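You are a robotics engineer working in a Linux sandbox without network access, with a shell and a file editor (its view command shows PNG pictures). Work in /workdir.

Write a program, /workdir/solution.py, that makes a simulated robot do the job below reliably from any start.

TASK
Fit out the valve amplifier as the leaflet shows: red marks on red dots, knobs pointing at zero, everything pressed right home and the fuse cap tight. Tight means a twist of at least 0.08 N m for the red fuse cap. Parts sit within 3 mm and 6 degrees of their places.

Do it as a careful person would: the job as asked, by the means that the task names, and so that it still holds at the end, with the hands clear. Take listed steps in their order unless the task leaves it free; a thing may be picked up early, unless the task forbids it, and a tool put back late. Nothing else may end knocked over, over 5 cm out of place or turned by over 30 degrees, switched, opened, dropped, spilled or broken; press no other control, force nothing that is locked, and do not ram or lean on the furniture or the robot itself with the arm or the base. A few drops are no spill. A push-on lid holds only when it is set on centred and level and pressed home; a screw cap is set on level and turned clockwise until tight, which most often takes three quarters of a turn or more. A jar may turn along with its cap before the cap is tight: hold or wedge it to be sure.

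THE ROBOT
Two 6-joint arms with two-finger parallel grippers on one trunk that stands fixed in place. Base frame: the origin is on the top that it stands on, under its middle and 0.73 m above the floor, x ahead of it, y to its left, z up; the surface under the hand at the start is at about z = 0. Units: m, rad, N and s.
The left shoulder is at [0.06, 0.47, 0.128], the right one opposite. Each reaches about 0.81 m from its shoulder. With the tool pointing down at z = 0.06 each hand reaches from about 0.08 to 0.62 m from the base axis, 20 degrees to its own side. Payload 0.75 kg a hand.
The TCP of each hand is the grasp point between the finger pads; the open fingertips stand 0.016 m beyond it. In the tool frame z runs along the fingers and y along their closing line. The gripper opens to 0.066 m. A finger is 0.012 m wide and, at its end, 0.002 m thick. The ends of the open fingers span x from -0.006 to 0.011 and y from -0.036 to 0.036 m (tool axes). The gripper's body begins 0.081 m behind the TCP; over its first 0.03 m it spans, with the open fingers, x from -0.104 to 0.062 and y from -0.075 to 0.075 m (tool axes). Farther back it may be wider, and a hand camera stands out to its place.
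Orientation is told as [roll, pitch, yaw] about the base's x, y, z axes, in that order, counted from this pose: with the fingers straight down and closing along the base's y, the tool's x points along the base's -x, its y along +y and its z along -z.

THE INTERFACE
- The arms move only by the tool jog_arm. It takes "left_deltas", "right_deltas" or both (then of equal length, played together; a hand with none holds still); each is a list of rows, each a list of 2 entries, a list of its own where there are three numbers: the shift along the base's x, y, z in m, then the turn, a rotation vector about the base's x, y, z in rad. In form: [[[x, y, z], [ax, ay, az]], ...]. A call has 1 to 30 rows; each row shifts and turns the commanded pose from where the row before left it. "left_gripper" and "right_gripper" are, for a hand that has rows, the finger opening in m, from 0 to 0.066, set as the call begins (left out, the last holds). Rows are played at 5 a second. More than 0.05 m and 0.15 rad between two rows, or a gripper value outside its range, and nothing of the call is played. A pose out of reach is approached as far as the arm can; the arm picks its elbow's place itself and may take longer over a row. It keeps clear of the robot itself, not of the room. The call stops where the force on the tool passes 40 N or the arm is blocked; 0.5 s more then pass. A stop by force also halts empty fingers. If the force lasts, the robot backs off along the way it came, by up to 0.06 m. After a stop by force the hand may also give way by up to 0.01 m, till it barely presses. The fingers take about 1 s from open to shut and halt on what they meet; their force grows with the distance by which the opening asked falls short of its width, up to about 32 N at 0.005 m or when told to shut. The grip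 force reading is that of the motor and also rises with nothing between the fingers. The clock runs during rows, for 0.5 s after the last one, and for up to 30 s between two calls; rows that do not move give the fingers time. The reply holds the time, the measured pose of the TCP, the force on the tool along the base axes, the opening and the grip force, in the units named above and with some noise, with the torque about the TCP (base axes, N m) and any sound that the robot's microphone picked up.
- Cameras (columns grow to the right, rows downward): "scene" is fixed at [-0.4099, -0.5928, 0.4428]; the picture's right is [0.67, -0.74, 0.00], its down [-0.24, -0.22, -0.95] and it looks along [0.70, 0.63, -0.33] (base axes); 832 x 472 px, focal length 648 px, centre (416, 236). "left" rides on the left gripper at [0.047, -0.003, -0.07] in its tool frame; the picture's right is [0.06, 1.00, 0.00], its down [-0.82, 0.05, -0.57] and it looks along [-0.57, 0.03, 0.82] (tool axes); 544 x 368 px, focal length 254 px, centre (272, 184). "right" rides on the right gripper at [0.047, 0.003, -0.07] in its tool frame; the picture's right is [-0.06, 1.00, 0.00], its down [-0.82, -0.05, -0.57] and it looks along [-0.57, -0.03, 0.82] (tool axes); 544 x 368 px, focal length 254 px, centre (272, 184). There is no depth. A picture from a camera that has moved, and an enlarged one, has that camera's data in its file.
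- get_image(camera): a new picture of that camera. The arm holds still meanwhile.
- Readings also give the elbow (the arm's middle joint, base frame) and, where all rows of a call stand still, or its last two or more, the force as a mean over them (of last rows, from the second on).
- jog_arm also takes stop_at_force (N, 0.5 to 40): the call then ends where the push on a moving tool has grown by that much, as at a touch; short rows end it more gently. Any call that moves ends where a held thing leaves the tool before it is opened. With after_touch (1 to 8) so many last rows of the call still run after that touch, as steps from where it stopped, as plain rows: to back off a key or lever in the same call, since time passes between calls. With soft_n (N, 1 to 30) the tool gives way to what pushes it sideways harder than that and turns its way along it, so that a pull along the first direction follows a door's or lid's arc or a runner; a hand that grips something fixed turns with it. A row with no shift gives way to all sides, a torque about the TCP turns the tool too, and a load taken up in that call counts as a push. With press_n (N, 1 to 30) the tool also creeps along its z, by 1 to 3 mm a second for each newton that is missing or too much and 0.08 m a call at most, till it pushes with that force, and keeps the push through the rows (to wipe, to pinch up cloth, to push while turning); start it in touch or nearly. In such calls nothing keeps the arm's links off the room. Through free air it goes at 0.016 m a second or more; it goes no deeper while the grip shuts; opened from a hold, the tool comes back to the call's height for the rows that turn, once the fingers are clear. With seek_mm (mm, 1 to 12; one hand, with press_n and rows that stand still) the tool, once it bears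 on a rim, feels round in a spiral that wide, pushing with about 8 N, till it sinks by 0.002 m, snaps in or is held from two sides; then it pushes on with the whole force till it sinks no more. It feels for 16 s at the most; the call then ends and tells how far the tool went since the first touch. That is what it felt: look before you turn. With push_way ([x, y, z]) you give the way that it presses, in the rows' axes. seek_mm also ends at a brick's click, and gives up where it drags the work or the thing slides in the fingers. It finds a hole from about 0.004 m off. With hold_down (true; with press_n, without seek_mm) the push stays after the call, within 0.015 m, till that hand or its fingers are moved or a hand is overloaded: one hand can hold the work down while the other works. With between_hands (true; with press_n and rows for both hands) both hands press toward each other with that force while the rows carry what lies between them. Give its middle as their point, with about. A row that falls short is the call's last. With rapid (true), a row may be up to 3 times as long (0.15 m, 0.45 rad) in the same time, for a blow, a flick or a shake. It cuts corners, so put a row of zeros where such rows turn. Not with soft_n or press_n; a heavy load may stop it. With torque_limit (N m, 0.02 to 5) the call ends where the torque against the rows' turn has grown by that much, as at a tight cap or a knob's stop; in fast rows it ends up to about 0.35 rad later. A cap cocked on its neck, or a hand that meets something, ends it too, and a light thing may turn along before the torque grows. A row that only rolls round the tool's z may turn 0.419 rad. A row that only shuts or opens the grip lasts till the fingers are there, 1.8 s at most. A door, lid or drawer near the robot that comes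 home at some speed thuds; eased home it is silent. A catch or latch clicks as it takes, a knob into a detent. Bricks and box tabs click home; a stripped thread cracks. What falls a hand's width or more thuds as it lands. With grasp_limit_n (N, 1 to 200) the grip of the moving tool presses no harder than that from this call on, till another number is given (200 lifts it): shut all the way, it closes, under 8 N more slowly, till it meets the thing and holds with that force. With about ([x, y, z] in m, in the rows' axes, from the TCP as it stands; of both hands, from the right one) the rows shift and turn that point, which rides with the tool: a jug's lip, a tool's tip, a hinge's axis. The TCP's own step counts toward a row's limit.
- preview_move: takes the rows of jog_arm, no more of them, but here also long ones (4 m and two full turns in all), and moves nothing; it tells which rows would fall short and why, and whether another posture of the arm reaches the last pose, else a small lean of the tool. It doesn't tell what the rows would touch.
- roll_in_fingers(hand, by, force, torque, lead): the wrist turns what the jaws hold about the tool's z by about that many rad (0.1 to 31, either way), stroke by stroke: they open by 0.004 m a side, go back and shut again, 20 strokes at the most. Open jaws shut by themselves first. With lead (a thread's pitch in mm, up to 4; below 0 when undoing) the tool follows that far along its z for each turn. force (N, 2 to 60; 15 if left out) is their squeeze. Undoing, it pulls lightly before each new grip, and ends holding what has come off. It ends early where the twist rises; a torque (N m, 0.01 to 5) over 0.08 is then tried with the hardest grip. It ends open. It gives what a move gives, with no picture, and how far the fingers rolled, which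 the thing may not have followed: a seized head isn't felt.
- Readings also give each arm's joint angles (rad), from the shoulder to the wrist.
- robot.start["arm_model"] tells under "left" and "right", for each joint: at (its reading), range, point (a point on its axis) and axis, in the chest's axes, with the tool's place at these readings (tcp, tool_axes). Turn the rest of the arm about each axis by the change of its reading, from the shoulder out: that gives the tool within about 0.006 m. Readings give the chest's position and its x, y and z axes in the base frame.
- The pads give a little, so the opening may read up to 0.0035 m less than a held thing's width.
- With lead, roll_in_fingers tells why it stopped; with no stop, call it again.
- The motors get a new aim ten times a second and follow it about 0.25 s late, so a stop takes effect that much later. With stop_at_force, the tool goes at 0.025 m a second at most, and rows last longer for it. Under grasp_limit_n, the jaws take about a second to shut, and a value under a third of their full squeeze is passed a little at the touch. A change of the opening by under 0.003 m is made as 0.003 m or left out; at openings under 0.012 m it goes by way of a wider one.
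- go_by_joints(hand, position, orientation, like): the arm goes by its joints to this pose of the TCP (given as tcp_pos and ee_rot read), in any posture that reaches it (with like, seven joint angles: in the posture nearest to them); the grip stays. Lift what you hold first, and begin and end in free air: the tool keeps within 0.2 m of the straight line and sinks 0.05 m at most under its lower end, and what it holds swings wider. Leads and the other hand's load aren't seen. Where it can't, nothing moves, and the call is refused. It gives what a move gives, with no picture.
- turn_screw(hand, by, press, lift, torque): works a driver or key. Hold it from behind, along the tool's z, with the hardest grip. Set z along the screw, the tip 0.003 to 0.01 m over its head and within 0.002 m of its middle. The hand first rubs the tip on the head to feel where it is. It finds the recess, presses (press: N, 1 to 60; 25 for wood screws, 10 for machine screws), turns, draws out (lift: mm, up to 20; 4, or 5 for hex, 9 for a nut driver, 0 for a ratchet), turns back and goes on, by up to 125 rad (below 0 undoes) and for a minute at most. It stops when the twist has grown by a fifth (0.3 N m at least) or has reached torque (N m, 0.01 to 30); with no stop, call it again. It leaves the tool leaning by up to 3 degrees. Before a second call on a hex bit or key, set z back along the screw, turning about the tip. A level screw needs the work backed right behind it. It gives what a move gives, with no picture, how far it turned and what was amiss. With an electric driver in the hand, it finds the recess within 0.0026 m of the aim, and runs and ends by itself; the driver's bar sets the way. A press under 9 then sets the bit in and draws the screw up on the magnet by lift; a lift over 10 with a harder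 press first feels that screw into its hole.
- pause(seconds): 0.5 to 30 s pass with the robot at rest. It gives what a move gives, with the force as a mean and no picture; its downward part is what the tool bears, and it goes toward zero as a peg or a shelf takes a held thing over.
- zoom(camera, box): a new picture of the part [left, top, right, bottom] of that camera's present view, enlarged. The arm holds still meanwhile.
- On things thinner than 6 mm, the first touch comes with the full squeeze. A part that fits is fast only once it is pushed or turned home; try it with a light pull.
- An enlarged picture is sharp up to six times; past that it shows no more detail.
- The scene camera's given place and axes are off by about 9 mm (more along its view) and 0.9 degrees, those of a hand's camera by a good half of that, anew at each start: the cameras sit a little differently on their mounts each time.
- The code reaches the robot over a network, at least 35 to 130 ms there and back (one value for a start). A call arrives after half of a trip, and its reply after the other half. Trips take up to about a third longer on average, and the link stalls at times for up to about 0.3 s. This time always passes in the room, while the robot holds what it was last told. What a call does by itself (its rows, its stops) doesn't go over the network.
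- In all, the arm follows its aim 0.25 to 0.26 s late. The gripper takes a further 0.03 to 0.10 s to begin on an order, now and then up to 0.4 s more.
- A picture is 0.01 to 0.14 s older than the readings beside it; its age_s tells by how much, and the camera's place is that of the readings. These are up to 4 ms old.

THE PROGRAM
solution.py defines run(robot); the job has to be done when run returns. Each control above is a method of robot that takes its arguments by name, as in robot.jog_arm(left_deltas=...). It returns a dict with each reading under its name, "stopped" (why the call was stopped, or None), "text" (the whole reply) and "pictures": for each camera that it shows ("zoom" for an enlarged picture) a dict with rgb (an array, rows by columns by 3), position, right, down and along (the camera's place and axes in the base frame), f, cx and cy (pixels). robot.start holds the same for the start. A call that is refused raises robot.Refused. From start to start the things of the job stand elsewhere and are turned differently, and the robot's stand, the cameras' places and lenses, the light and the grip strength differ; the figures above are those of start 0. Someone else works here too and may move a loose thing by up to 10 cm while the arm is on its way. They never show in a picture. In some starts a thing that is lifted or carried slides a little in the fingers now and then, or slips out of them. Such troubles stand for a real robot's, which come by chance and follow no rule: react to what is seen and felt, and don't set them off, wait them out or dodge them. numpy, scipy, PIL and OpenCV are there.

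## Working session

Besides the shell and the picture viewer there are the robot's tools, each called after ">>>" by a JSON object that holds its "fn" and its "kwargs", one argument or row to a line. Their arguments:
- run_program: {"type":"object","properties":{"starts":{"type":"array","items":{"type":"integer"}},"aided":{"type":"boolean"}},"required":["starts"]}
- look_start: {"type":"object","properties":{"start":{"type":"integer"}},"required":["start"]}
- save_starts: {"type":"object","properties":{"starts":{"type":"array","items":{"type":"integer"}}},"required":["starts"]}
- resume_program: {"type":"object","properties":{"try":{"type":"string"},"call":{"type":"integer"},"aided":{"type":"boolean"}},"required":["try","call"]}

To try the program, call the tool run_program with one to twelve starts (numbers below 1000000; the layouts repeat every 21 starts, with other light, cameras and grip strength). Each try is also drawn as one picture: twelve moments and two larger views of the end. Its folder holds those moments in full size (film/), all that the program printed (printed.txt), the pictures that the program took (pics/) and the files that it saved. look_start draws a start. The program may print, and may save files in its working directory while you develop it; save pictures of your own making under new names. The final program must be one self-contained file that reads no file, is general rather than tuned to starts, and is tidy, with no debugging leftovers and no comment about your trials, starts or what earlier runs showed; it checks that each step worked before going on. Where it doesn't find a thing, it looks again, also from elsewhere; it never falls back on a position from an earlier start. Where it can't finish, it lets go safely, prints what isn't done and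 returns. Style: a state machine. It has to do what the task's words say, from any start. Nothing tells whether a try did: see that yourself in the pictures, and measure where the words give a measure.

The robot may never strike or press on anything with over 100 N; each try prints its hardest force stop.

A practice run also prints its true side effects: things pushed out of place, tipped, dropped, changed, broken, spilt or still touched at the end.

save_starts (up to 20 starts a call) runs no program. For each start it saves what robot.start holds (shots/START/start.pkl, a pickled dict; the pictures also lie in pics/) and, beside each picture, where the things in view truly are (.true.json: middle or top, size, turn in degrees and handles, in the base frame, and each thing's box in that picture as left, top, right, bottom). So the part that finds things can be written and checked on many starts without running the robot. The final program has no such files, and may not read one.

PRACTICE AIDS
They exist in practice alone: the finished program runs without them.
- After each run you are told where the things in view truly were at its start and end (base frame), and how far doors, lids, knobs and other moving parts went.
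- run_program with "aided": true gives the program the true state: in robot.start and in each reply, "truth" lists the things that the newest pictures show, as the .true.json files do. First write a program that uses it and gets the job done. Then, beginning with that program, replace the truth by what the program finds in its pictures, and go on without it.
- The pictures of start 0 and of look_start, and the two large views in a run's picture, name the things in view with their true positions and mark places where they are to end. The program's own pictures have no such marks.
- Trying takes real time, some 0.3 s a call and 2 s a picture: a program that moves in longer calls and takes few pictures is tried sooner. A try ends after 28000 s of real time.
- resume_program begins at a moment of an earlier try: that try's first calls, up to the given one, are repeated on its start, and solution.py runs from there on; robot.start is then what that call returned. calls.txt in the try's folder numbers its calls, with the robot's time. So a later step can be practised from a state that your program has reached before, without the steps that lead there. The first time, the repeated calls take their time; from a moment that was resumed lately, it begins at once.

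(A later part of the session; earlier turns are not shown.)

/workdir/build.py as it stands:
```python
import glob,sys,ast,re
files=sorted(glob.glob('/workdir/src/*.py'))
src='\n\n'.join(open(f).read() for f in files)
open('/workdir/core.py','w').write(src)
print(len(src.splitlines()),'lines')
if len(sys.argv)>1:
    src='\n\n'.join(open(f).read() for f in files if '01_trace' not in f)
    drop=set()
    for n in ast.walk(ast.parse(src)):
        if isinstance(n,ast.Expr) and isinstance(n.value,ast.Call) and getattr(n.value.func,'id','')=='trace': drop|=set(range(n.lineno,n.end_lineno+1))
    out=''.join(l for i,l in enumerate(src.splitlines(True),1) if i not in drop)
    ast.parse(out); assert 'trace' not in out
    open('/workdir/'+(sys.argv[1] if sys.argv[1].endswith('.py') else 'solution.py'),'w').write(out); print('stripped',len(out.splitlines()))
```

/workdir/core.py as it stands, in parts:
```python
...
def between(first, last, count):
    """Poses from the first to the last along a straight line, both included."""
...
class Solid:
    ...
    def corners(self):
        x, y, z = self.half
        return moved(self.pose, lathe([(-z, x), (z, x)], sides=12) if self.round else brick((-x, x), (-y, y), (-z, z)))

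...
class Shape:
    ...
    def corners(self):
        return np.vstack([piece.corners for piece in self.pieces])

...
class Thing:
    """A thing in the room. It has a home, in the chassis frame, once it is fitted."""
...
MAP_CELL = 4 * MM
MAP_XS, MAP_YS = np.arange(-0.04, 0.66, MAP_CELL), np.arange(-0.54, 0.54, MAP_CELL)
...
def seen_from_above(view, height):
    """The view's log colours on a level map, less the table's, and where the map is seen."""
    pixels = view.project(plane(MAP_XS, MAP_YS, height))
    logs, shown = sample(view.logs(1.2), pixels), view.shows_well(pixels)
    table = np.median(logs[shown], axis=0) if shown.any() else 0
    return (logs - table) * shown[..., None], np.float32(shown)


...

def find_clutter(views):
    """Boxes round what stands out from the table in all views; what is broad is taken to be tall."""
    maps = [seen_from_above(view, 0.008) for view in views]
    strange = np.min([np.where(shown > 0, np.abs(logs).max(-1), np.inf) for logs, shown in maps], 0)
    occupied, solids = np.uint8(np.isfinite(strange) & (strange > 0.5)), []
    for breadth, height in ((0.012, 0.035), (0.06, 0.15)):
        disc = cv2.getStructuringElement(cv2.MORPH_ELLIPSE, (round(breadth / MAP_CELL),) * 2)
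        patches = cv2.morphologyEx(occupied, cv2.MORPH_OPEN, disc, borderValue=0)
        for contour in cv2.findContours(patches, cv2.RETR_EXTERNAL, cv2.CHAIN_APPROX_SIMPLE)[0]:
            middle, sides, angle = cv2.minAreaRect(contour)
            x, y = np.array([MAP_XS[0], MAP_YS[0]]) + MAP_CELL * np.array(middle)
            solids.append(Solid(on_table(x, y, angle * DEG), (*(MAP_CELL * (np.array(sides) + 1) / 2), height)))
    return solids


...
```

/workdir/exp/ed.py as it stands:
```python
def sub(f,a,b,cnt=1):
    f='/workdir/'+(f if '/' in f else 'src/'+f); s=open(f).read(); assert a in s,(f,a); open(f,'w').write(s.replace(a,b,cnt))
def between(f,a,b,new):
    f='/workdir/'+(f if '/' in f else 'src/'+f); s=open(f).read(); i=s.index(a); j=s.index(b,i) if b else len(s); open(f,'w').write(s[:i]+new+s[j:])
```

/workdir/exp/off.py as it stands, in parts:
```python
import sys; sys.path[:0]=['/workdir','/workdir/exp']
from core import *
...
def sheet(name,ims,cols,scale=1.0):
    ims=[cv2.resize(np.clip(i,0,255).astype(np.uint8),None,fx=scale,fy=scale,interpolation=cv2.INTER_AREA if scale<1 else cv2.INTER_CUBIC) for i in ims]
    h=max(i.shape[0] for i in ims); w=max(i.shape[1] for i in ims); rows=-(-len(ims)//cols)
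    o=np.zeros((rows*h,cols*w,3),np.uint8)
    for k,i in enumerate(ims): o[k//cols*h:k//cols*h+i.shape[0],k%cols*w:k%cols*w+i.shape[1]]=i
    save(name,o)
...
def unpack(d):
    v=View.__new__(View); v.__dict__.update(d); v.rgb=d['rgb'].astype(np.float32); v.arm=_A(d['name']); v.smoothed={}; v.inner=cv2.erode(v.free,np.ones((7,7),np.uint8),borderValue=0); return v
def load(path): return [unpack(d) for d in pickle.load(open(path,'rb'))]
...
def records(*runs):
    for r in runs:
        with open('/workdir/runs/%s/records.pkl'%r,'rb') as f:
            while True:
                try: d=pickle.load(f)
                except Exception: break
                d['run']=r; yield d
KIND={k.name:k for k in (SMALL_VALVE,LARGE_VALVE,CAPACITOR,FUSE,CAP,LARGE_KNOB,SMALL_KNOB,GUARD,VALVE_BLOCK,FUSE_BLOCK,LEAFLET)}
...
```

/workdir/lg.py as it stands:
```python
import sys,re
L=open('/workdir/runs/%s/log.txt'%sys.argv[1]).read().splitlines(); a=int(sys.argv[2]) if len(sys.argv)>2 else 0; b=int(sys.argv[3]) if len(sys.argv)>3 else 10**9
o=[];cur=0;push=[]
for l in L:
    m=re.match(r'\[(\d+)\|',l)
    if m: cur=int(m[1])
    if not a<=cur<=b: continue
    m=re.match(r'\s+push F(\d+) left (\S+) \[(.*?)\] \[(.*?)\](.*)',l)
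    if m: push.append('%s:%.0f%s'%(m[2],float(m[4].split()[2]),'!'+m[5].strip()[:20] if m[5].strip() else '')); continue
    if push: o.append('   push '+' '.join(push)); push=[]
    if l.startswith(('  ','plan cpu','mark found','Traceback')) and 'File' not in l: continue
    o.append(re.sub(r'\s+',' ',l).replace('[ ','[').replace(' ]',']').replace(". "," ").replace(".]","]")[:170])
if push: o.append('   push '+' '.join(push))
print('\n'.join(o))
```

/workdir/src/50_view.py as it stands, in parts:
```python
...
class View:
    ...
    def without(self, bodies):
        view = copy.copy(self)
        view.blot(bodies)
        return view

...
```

View /workdir/v/a.png

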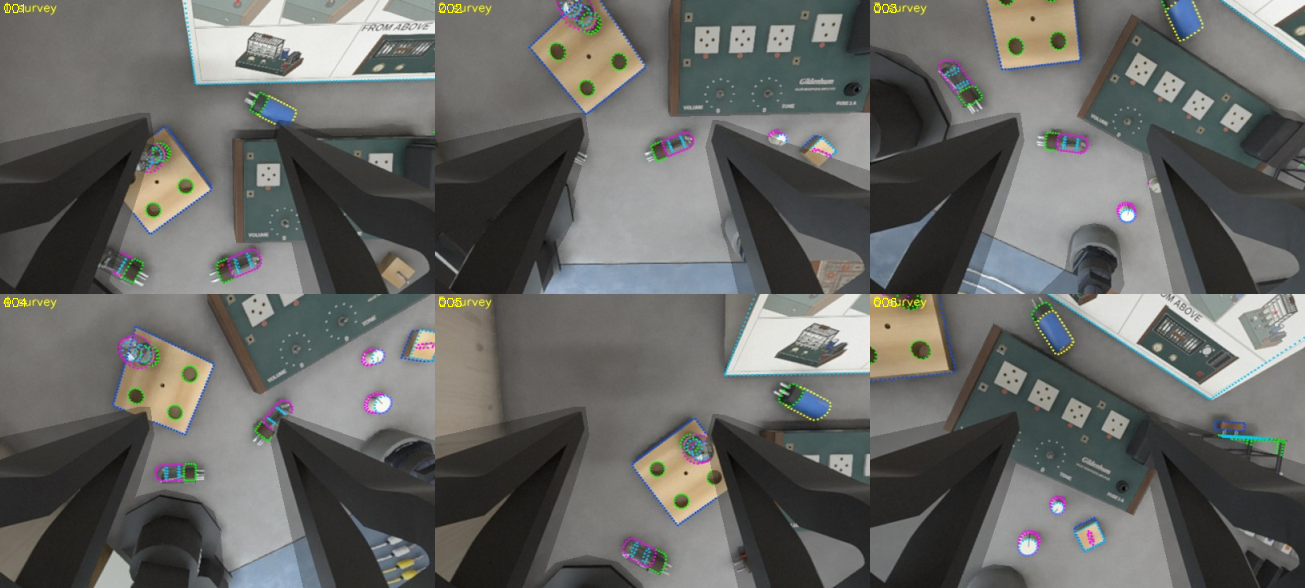

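```bash
cd /workdir && cat src/50_view.py | sed -n 1,98p; cd exp; cat > cl1.py <<'E'
from off import *
import os
out=[]
for r in sorted(os.listdir('/workdir/runs')):
    if r[:3] not in('029','030'): continue
    d=next(d for d in records(r) if d['tag']=='survey')
    views=[unpack(v) for v in d['views']]; things=[Thing(KIND[k],p,h) for k,p,h in d['things']]
    bare=[v.without([s.corners for t in things for s in t.solids]) for v in views]
    maps=[seen_from_above(v,0.008) for v in bare]
    out.append((r,[(l.astype(np.float16),s>0) for l,s in maps],d['chassis'],d['things'],d['truth']))
pickle.dump(out,open('/tmp/clut.pkl','wb'))
E
python3 cl1.py; cat > cl2.py <<'E'
from off import *
ims=[]
for r,maps,ch,things,truth in pickle.load(open('/tmp/clut.pkl','rb'))[8:16]:
    logs=np.array([l for l,s in maps],np.float32); shown=np.array([s for l,s in maps])
    st=np.where(shown,np.abs(logs).max(-1),np.inf); k=st.argmin(0); L=np.take_along_axis(logs,k[None,...,None],0)[0]
    im=np.where(np.isfinite(st.min(0))[...,None],np.clip(150+100*L,0,255),[255,200,255]).astype(np.uint8)
    im=np.ascontiguousarray(im); ims.append(im)
sheet('a.png',ims,4,1.9)
E
python3 cl2.py
```

```text
# ------------------------------------------------------------------------------------------------
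# Pictures
# ------------------------------------------------------------------------------------------------

# The corners of a finger as x, y (from its pad) and z in the tool's frame.
FINGER_OUTLINE = MM * np.array([
    [x, y, z] for z, xs, ys in ((17, (-6, 10), (-1.5, 4)), (-10, (-14, 17), (-1, 15)), (-55, (-25, 30), (0, 32)))
    for x in xs for y in ys])


def finger_corners(tool, opening):
    """For each finger the points that enclose it."""
    return [moved(tool, (FINGER_OUTLINE + [0, opening / 2, 0]) * [1, side, 1]) for side in (1, -1)]


class View:
    """A hand camera's picture, the pose of that camera, and where the picture is of use."""

    def __init__(self, picture, arm):
        self.rgb = picture["rgb"].astype(np.float32)
        self.focal = picture["f"]
        self.centre = np.array([picture["cx"], picture["cy"]]) - 0.5
        self.size = np.array(self.rgb.shape[1::-1])
        self.arm, self.motors = arm, arm.read_joints()
        self.tool = arm.tool
        self.pose = self.tool @ arm.mount
        self.smoothed = {}
        self.free = np.ones(self.rgb.shape[:2], np.uint8)
        # A thin part shows between the fingers right up to the pads.
        self.blot(finger_corners(self.tool, max(arm.opening, 0.013)))

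    def blot(self, bodies):
        """Leaves out what the bodies, each given by its corners, cover."""
        self.free = self.free.copy()
        for corners in bodies:
            if ((corners - place(self.pose)) @ self.pose[:3, 2]).max() > 0.02:
                pixels = np.clip(self.project(corners), -2e4, 2e4)
                cv2.fillConvexPoly(self.free, cv2.convexHull(np.round(pixels).astype(np.int32)), 0)
        self.inner = cv2.erode(self.free, np.ones((7, 7), np.uint8), borderValue=0)

    def without(self, bodies):
        view = copy.copy(self)
        view.blot(bodies)
        return view

    def taken_from(self, pose):
        view = copy.copy(self)
        view.pose = pose
        return view

    def project(self, points, pose=None):
        """Where points lie in the picture; the pose, if given, is the camera's in their frame."""
        pose = self.pose if pose is None else pose
        local = (np.asarray(points) - place(pose)) @ pose[:3, :3]
        return self.centre + self.focal * local[..., :2] / np.maximum(local[..., 2:], 1e-3)

    def rays(self, pixels):
        flat = (np.asarray(pixels, float) - self.centre) / self.focal
        return np.concatenate([flat, np.ones_like(flat[..., :1])], -1) @ self.pose[:3, :3].T

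    def on_level(self, pixels, height):
        """The points at a height that lie behind the pixels."""
        rays = self.rays(pixels)
        return place(self.pose) + rays * (height - self.pose[2, 3]) / np.minimum(rays[..., 2:], -1e-3)

    def shows(self, pixels):
        return sample(self.free, pixels, cv2.INTER_NEAREST) > 0

    def shows_well(self, pixels):
        return sample(self.inner, pixels, cv2.INTER_NEAREST) > 0

    def logs(self, blur):
        """The logarithms of the colours, blurred by about so many pixels."""
        level = round(2 * np.log2(max(blur, 0.6)))
        if level not in self.smoothed:
            self.smoothed[level] = np.log(cv2.GaussianBlur(self.rgb, (0, 0), 2 ** (level / 2)) + 12)
        return self.smoothed[level]


def sample(image, pixels, method=cv2.INTER_LINEAR):
    """The image's values at the pixels (... x 2), zero outside it."""
    flat = np.asarray(pixels, np.float32).reshape(-1, 2)
    count = len(flat)
    padded = np.zeros((count // 1024 + 1, 1024, 2), np.float32)
    padded.reshape(-1, 2)[:count] = np.clip(flat, -10, 1e4)
    values = cv2.remap(image, padded, None, method).reshape(-1, *image.shape[2:])[:count]
    return values.reshape(np.shape(pixels)[:-1] + image.shape[2:])


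def plane(xs, ys, z):
    """The points of a level raster, rows by columns."""
    x, y = np.meshgrid(xs, ys)
    return np.stack([x, y, np.full_like(x, z)], -1)


def peak_offset(before, at, after):
    """Where between its neighbours a sampled peak lies."""
    return np.clip(0.5 * (before - after) / np.minimum(before - 2 * at + after, -1e-9), -1, 1)
```

View /workdir/v/a.png

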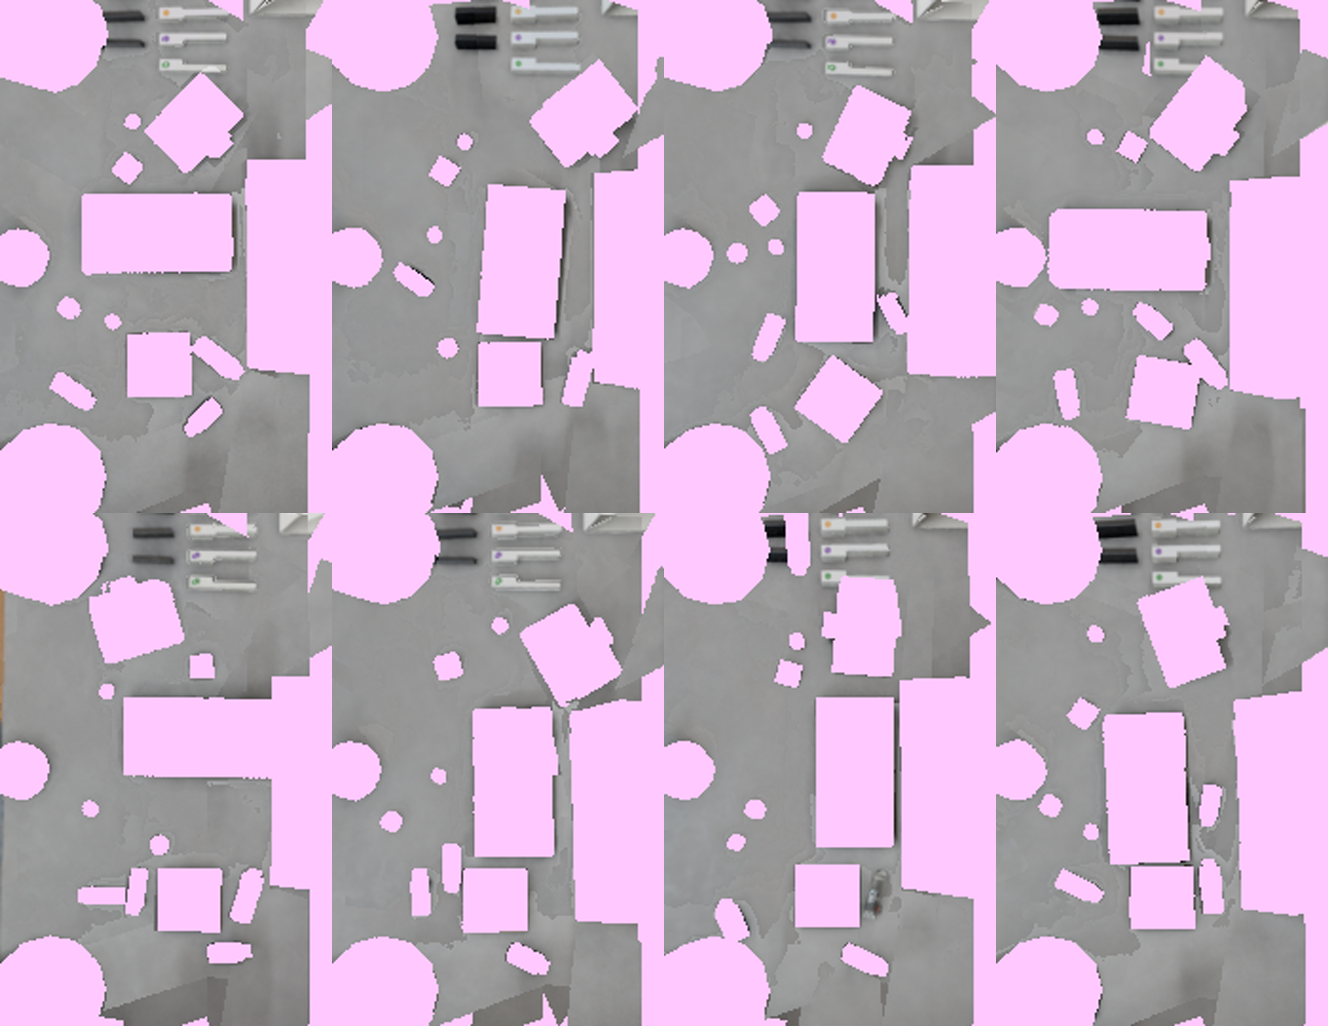

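```bash
cd /workdir/exp; cat > /tmp/e.py <<'E'
import sys; sys.path.insert(0,'/workdir/exp')
from ed import *
between('64_finding.py','def find_clutter(views):','''    for breadth, height in''','''def disc_on_map(breadth):
    return cv2.getStructuringElement(cv2.MORPH_ELLIPSE, (round(breadth / MAP_CELL),) * 2)


def find_clutter(views):
    """Boxes round what stands out from the table in all views; what is broad is taken to be tall.

    What is dark right beside the things that the views leave out is their shadow.
    """
    logs, shown = map(np.array, zip(*(seen_from_above(view, 0.008) for view in views)))
    seen = shown.any(0)
    sunny = cv2.erode(np.uint8(seen), disc_on_map(0.044)) > 0
    strange = (logs.max(-1) > 0.35) | (logs.min(-1) < -0.65) & sunny
    occupied, solids = np.uint8(seen & (strange | (shown == 0)).all(0)), []
''')
sub('64_finding.py','''        disc = cv2.getStructuringElement(cv2.MORPH_ELLIPSE, (round(breadth / MAP_CELL),) * 2)
        patches = cv2.morphologyEx(occupied, cv2.MORPH_OPEN, disc, borderValue=0)''','''        patches = cv2.morphologyEx(occupied, cv2.MORPH_OPEN, disc_on_map(breadth), borderValue=0)''')
E
python3 /tmp/e.py; cd ..; python3 build.py; cd exp; cat > cl3.py <<'E'
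from off import *
import core
ims=[]
for r,maps,ch,things,truth in pickle.load(open('/tmp/clut.pkl','rb')):
    core.seen_from_above=lambda v,h:(np.float32(v[0]),np.float32(v[1]))
    S=find_clutter(maps)
    logs=np.array([l for l,s in maps],np.float32); shown=np.array([s for l,s in maps])
    st=np.where(shown,np.abs(logs).max(-1),np.inf); k=st.argmin(0); L=np.take_along_axis(logs,k[None,...,None],0)[0]
    im=np.ascontiguousarray(np.where(np.isfinite(st.min(0))[...,None],np.clip(150+100*L,0,255),[255,200,255]).astype(np.uint8))
    for s in S:
        c=(s.corners[:,:2]-[MAP_XS[0],MAP_YS[0]])/MAP_CELL; cv2.polylines(im,[cv2.convexHull(np.round(c).astype(np.int32))],True,(255,0,0) if s.half[2]<0.1 else (0,0,255),1)
    ims.append(im)
sheet('a.png',ims,7,1.15)
E
python3 cl3.py
```

```text
2940 lines
```

View /workdir/v/a.png

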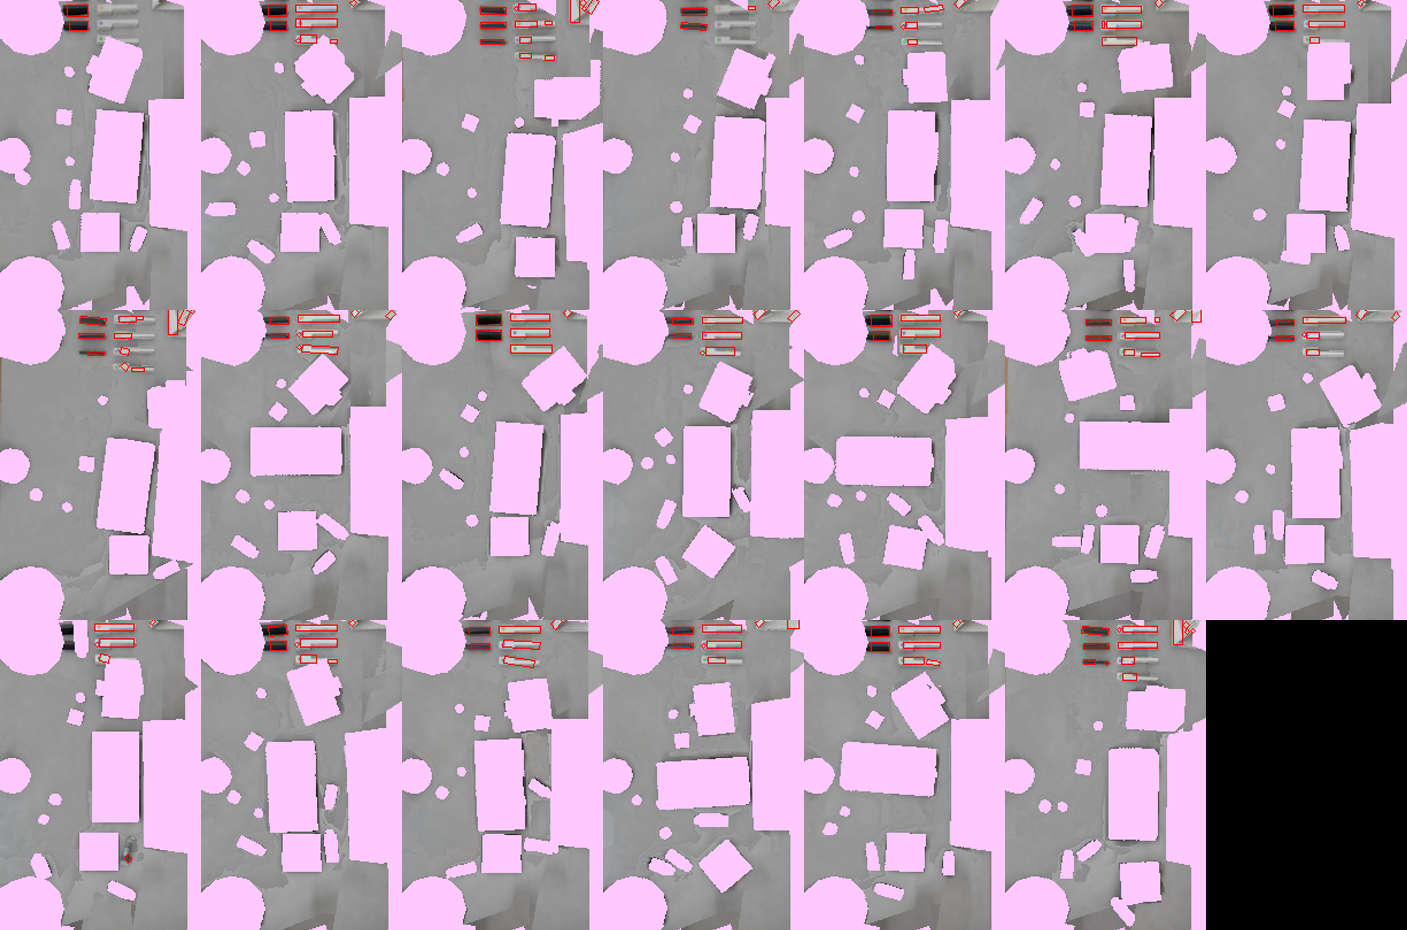

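```bash
cd /workdir/exp; cat > /tmp/e.py <<'E'
import sys; sys.path.insert(0,'/workdir/exp')
from ed import *
between('64_finding.py','''    logs, shown = map(np.array''','''    for breadth, height in''','''    maps = [seen_from_above(view, 0.008) for view in views]
    count = sum(shown for _, shown in maps)
    sunny = cv2.erode(np.uint8(count > 0), disc_on_map(0.044)) > 0
    votes = 0
    for logs, shown in maps:
        blurred, cover = (cv2.GaussianBlur(image, (0, 0), 0.03 / MAP_CELL) for image in (logs.mean(-1), shown))
        light = np.maximum(logs.max(-1) - 0.15, logs.mean(-1) - blurred / (cover + 1e-6))
        votes = votes + shown * ((light > 0.2) | (logs.min(-1) < -0.65) & sunny)
    occupied, solids = np.uint8(votes > 0.6 * count), []
''')
E
python3 /tmp/e.py; cd ..; python3 build.py; cd exp; python3 cl3.py
```

```text
2944 lines
```

View /workdir/v/a.png

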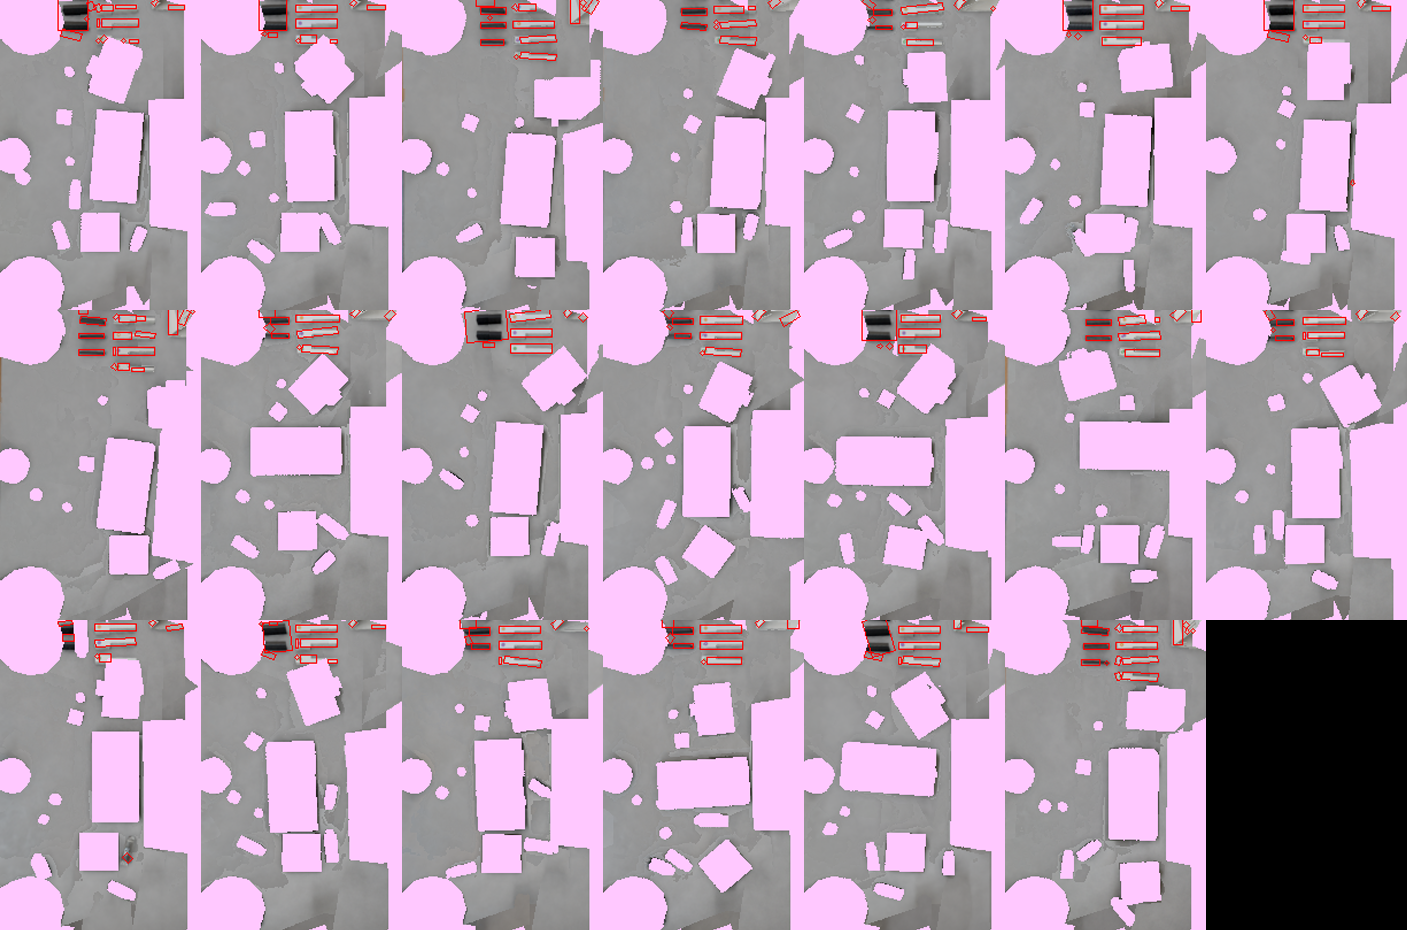

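```bash
cd /workdir/exp; cat > /tmp/e.py <<'E'
import sys; sys.path.insert(0,'/workdir/exp')
from ed import *
sub('64_finding.py','''        blurred, cover = (cv2.GaussianBlur(image, (0, 0), 0.03 / MAP_CELL) for image in (logs.mean(-1), shown))
        light = np.maximum(logs.max(-1) - 0.15, logs.mean(-1) - blurred / (cover + 1e-6))''','''        grey = logs.mean(-1).clip(min=-0.3)
        blurred, cover = (cv2.GaussianBlur(image, (0, 0), 0.03 / MAP_CELL) for image in (grey, shown))
        light = np.maximum(logs.max(-1) - 0.15, grey - blurred / (cover + 1e-6))''')
E
python3 /tmp/e.py; cd ..; python3 build.py; cd exp; python3 cl3.py; cd ..; python3 lg.py 030_start56 500 640 | cut -c1-200 | head -70
```

```text
2945 lines
[504|782] !! stopped in row 3 (left hand): it sank and bears again, or is held from two sides; the commanded pose is now the measured one 
[504|782] SEEK moved [1.2 1.1 -9.4] [-0.6 -1.1 0.5]
   push 7.4:10 7.3:9 7.2:12 6.6:14 6.0:17
[510|788] !! snap
   push 1.1:17!snap 1.0:19
[512|790] == RELEASE capacitor cpu 94
[514|794] == CHECK capacitor cpu 94
[516|794] inspect [111] capacitor 0.63 d [1.8 1 2 -0 0.3 -3.3] marks [0, 19] ERR [0.2 -0 0.6 -0.1 0.3 -2.8] TRUE [1 1 -0] yaw 0 tilt 1
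[516|794] DONE capacitor legs 2 snapped True presses 0 tries 0 TRUE [1 1 -0] yaw 0 tilt 1
[516|794] == CHOOSE fuse cpu 95
[516|794] == LOCATE fuse cpu 95
[521|802] locate [112] fuse 0.20 d [17.4 7.7 0.3 0.1 -0.2 -0] 
[521|802] SETBACK LOCATE Missing the fuse has to be looked for | locate:2772 locate:2128
[521|802] == RECOVER fuse cpu 95
[521|802] == FIND_CHASSIS fuse cpu 95
[525|805] chassis right 24 [243 -16.2 -0.4 0 0 1] ([0.25, -0.015, 0.048], 0.0)
[525|805] == CHOOSE fuse cpu 95
[525|805] == SURVEY fuse cpu 95
[571|856] survey 113 126 leaflet 8; guard 6; valve block 5; fuse block 6; fuse cap 7; large knob 7; small knob 6; fuse 5 clutter 6
[571|856] == CHOOSE fuse cpu 100
[571|856] == LOCATE fuse cpu 100
[574|862] locate [127] fuse 0.40 d [10.4 21.2 -1.1 87.9 22.7 22.7] 
[574|862] == TAKE fuse cpu 100
[574|862] SETBACK TAKE Setback no hand can take the fuse from where it is | take:2783 choose_grip:2050
[574|862] == RECOVER fuse cpu 101
[574|862] == FIND_CHASSIS fuse cpu 101
[578|868] chassis right 27 [244.1 -17.4 -0.3 -0.1 0.1 0.8] ([0.25, -0.015, 0.048], 0.0)
[578|868] == CHOOSE fuse cpu 101
[578|868] == LOCATE fuse cpu 101
[581|870] locate [128] fuse 0.45 d [-1.9 0.5 -6.2 0 0.3 0] 
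[581|870] == TAKE fuse cpu 101
[581|870] SETBACK TAKE Setback no hand can take the fuse from where it is | take:2783 choose_grip:2050
[581|870] == RECOVER fuse cpu 101
[581|870] == FIND_CHASSIS fuse cpu 101
[585|872] chassis right 27 [243.8 -16.9 -0.2 -0 0 0.8] ([0.25, -0.015, 0.048], 0.0)
[585|872] == CHOOSE fuse cpu 101
[585|872] == LOCATE fuse cpu 101
[588|875] locate [129] fuse 0.42 d [-18.4 1 19.1 -87.8 -22.8 -22.9] 
[588|875] == TAKE fuse cpu 101
[588|875] grip right cost 2.51 h27 w6 tilt 30 eye [-20 -73 75]
[591|878] last look [130] fuse 0.55 d [-1.7 -0.5 -0.5 0.1 0.2 -0] 
[597|890] closed 4.8 gap 30 F 31.9 miss [-1.6 -1 0.2 0.2 -0.3 -0]
[600|892] swung [131] fuse 0.35 d [6.2 15.3 -15.4 -5.9 1.3 -0.2] (stayed 0.38)
[600|892] held [132] fuse 0.47 d [1.4 0.3 0.8 -0 -0 -0.1] (slid 0.48 kept 0.47)
[600|892] == CARRY fuse cpu 102
[600|892] place cost=1.099 index=inf
[603|895] held [133] fuse 0.52 d [-0.1 0 -0.1 -0 -0.1 -0] (slid 0.52 kept 0.52)
[606|900] holder [134] holder 0.00 d [0 0 0 0 0 -0] 
[607|900] holder [135] holder 0.75 d [-0.6 -0.6 -1 0 -0 0] 
[609|903] holder [136] holder 0.64 d [2.4 -1.2 -1.3 -0 0 -0] 
[610|903] holder [137] holder 0.70 d [-0.3 -0.5 -0.6 0 0 0] 
[610|903] measure [138, 139] fuse 0.42 d [0.2 0.3 -0.5 -0 -0.2 -0] marks [0, 19] ERR [-1.5 0.9 53.2 0.2 -0.4 -0] TRUE [-0 2 53] yaw -91 tilt 1
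[611|904] == ALIGN fuse cpu 102
[616|912] holder [140] holder 0.70 d [0.1 0.7 -0.2 -0 -0 0] 
[617|912] holder [141] holder 0.65 d [-0.2 -0.4 -0.5 0 0 0] 
[617|912] measure [142, 143] fuse 0.66 d [-0.1 0.5 -0.8 0.1 0.1 -0.1] marks [0, 19] ERR [-0.2 -0.4 25.3 0.1 0.1 0.2] TRUE [-0 1 25] yaw -91 tilt 0
[617|912] == PRESS fuse cpu 103
   push 13.7:3 11.4:2 8.6:2 6.3:2 3.9:3 2.2:3 0.6:2
[626|920] holder [144] holder 0.66 d [0.1 0.4 -0.2 -0 0 0] 
[627|920] holder [145] holder 0.63 d [-0.2 -0.4 -0.5 0 -0 0] 
[627|920] == RELEASE fuse cpu 103
[629|925] == CHECK fuse cpu 103
[630|925] holder [146] holder 0.58 d [0.6 0.3 -0.7 0 0 -0] 
[631|925] holder [147] holder 0.54 d [-0.3 -0.4 -0.7 0 0 0] 
[631|925] inspect [148, 149] fuse 0.69 d [0.1 -0.3 -3.1 0 0 0] marks [0, 19] ERR [0.1 -0.4 -0.3 0.1 -0.1 0] TRUE [-0 1 -0] yaw -97 tilt 0
[631|925] DONE fuse legs 1 snapped False presses 0 tries 0 TRUE [-0 1 -0] yaw -97 tilt 0
[631|925] == CHOOSE fuse cap cpu 103
[631|925] == LOCATE fuse cap cpu 103
[636|932] locate [150] fuse cap 0.71 d [-0.4 0.4 2.1 0 -0.3 -0] 
[636|932] == TAKE fuse cap cpu 103
```

View /workdir/v/a.png

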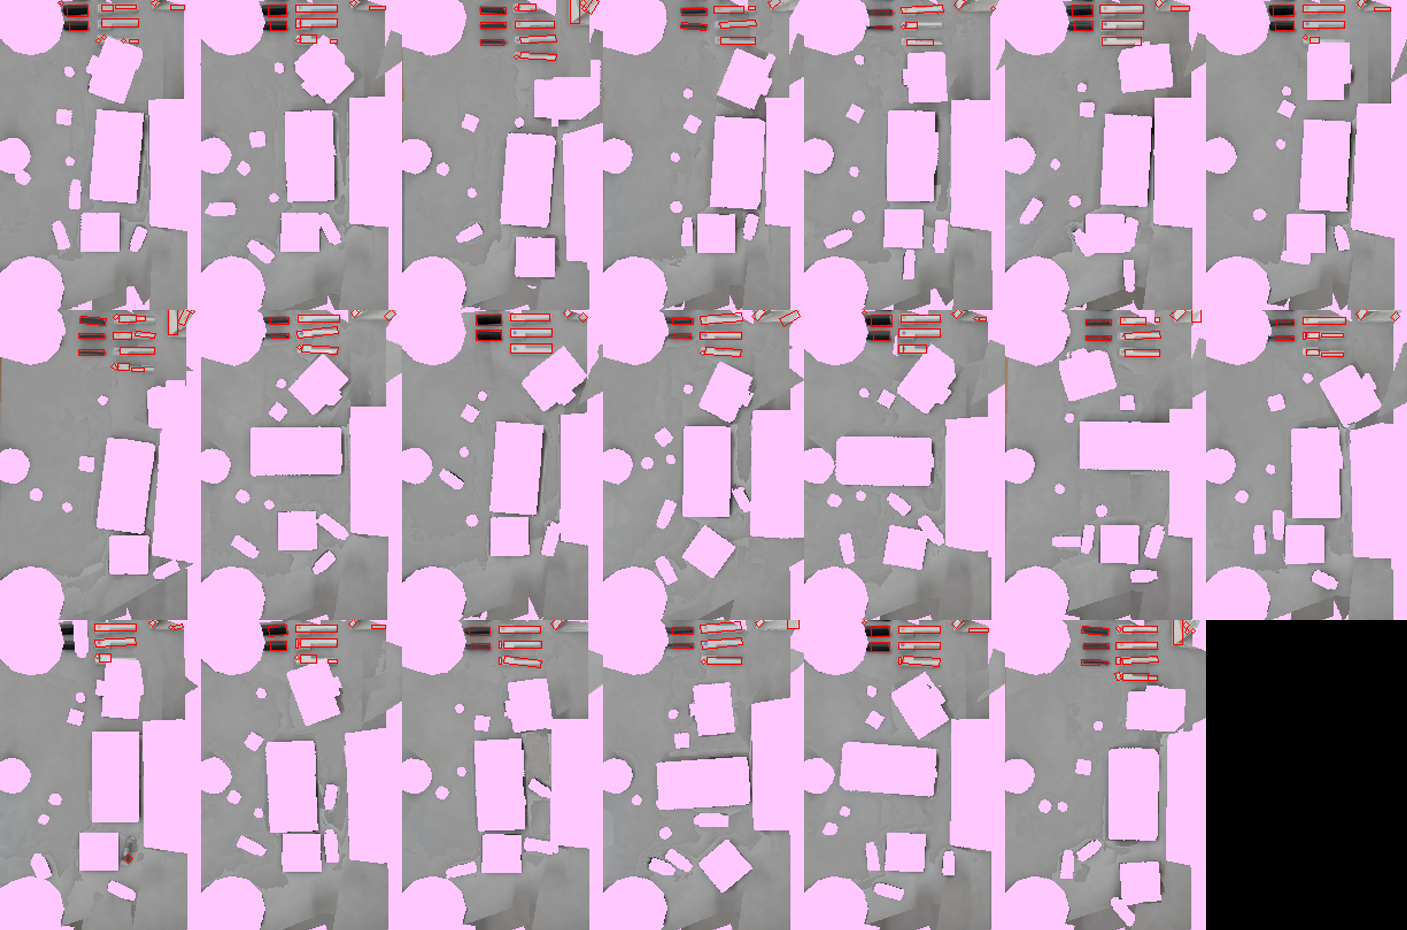

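```bash
cd /workdir && cp -r src bak/src_0530 && cp solution.py bak/solution_031.py && cp dev_full.py solution.py && cat dev_full.py
```

```text
import sys; sys.path[:0]=['/workdir','/workdir/exp']
import h2
def run(robot): h2.full(robot)
```

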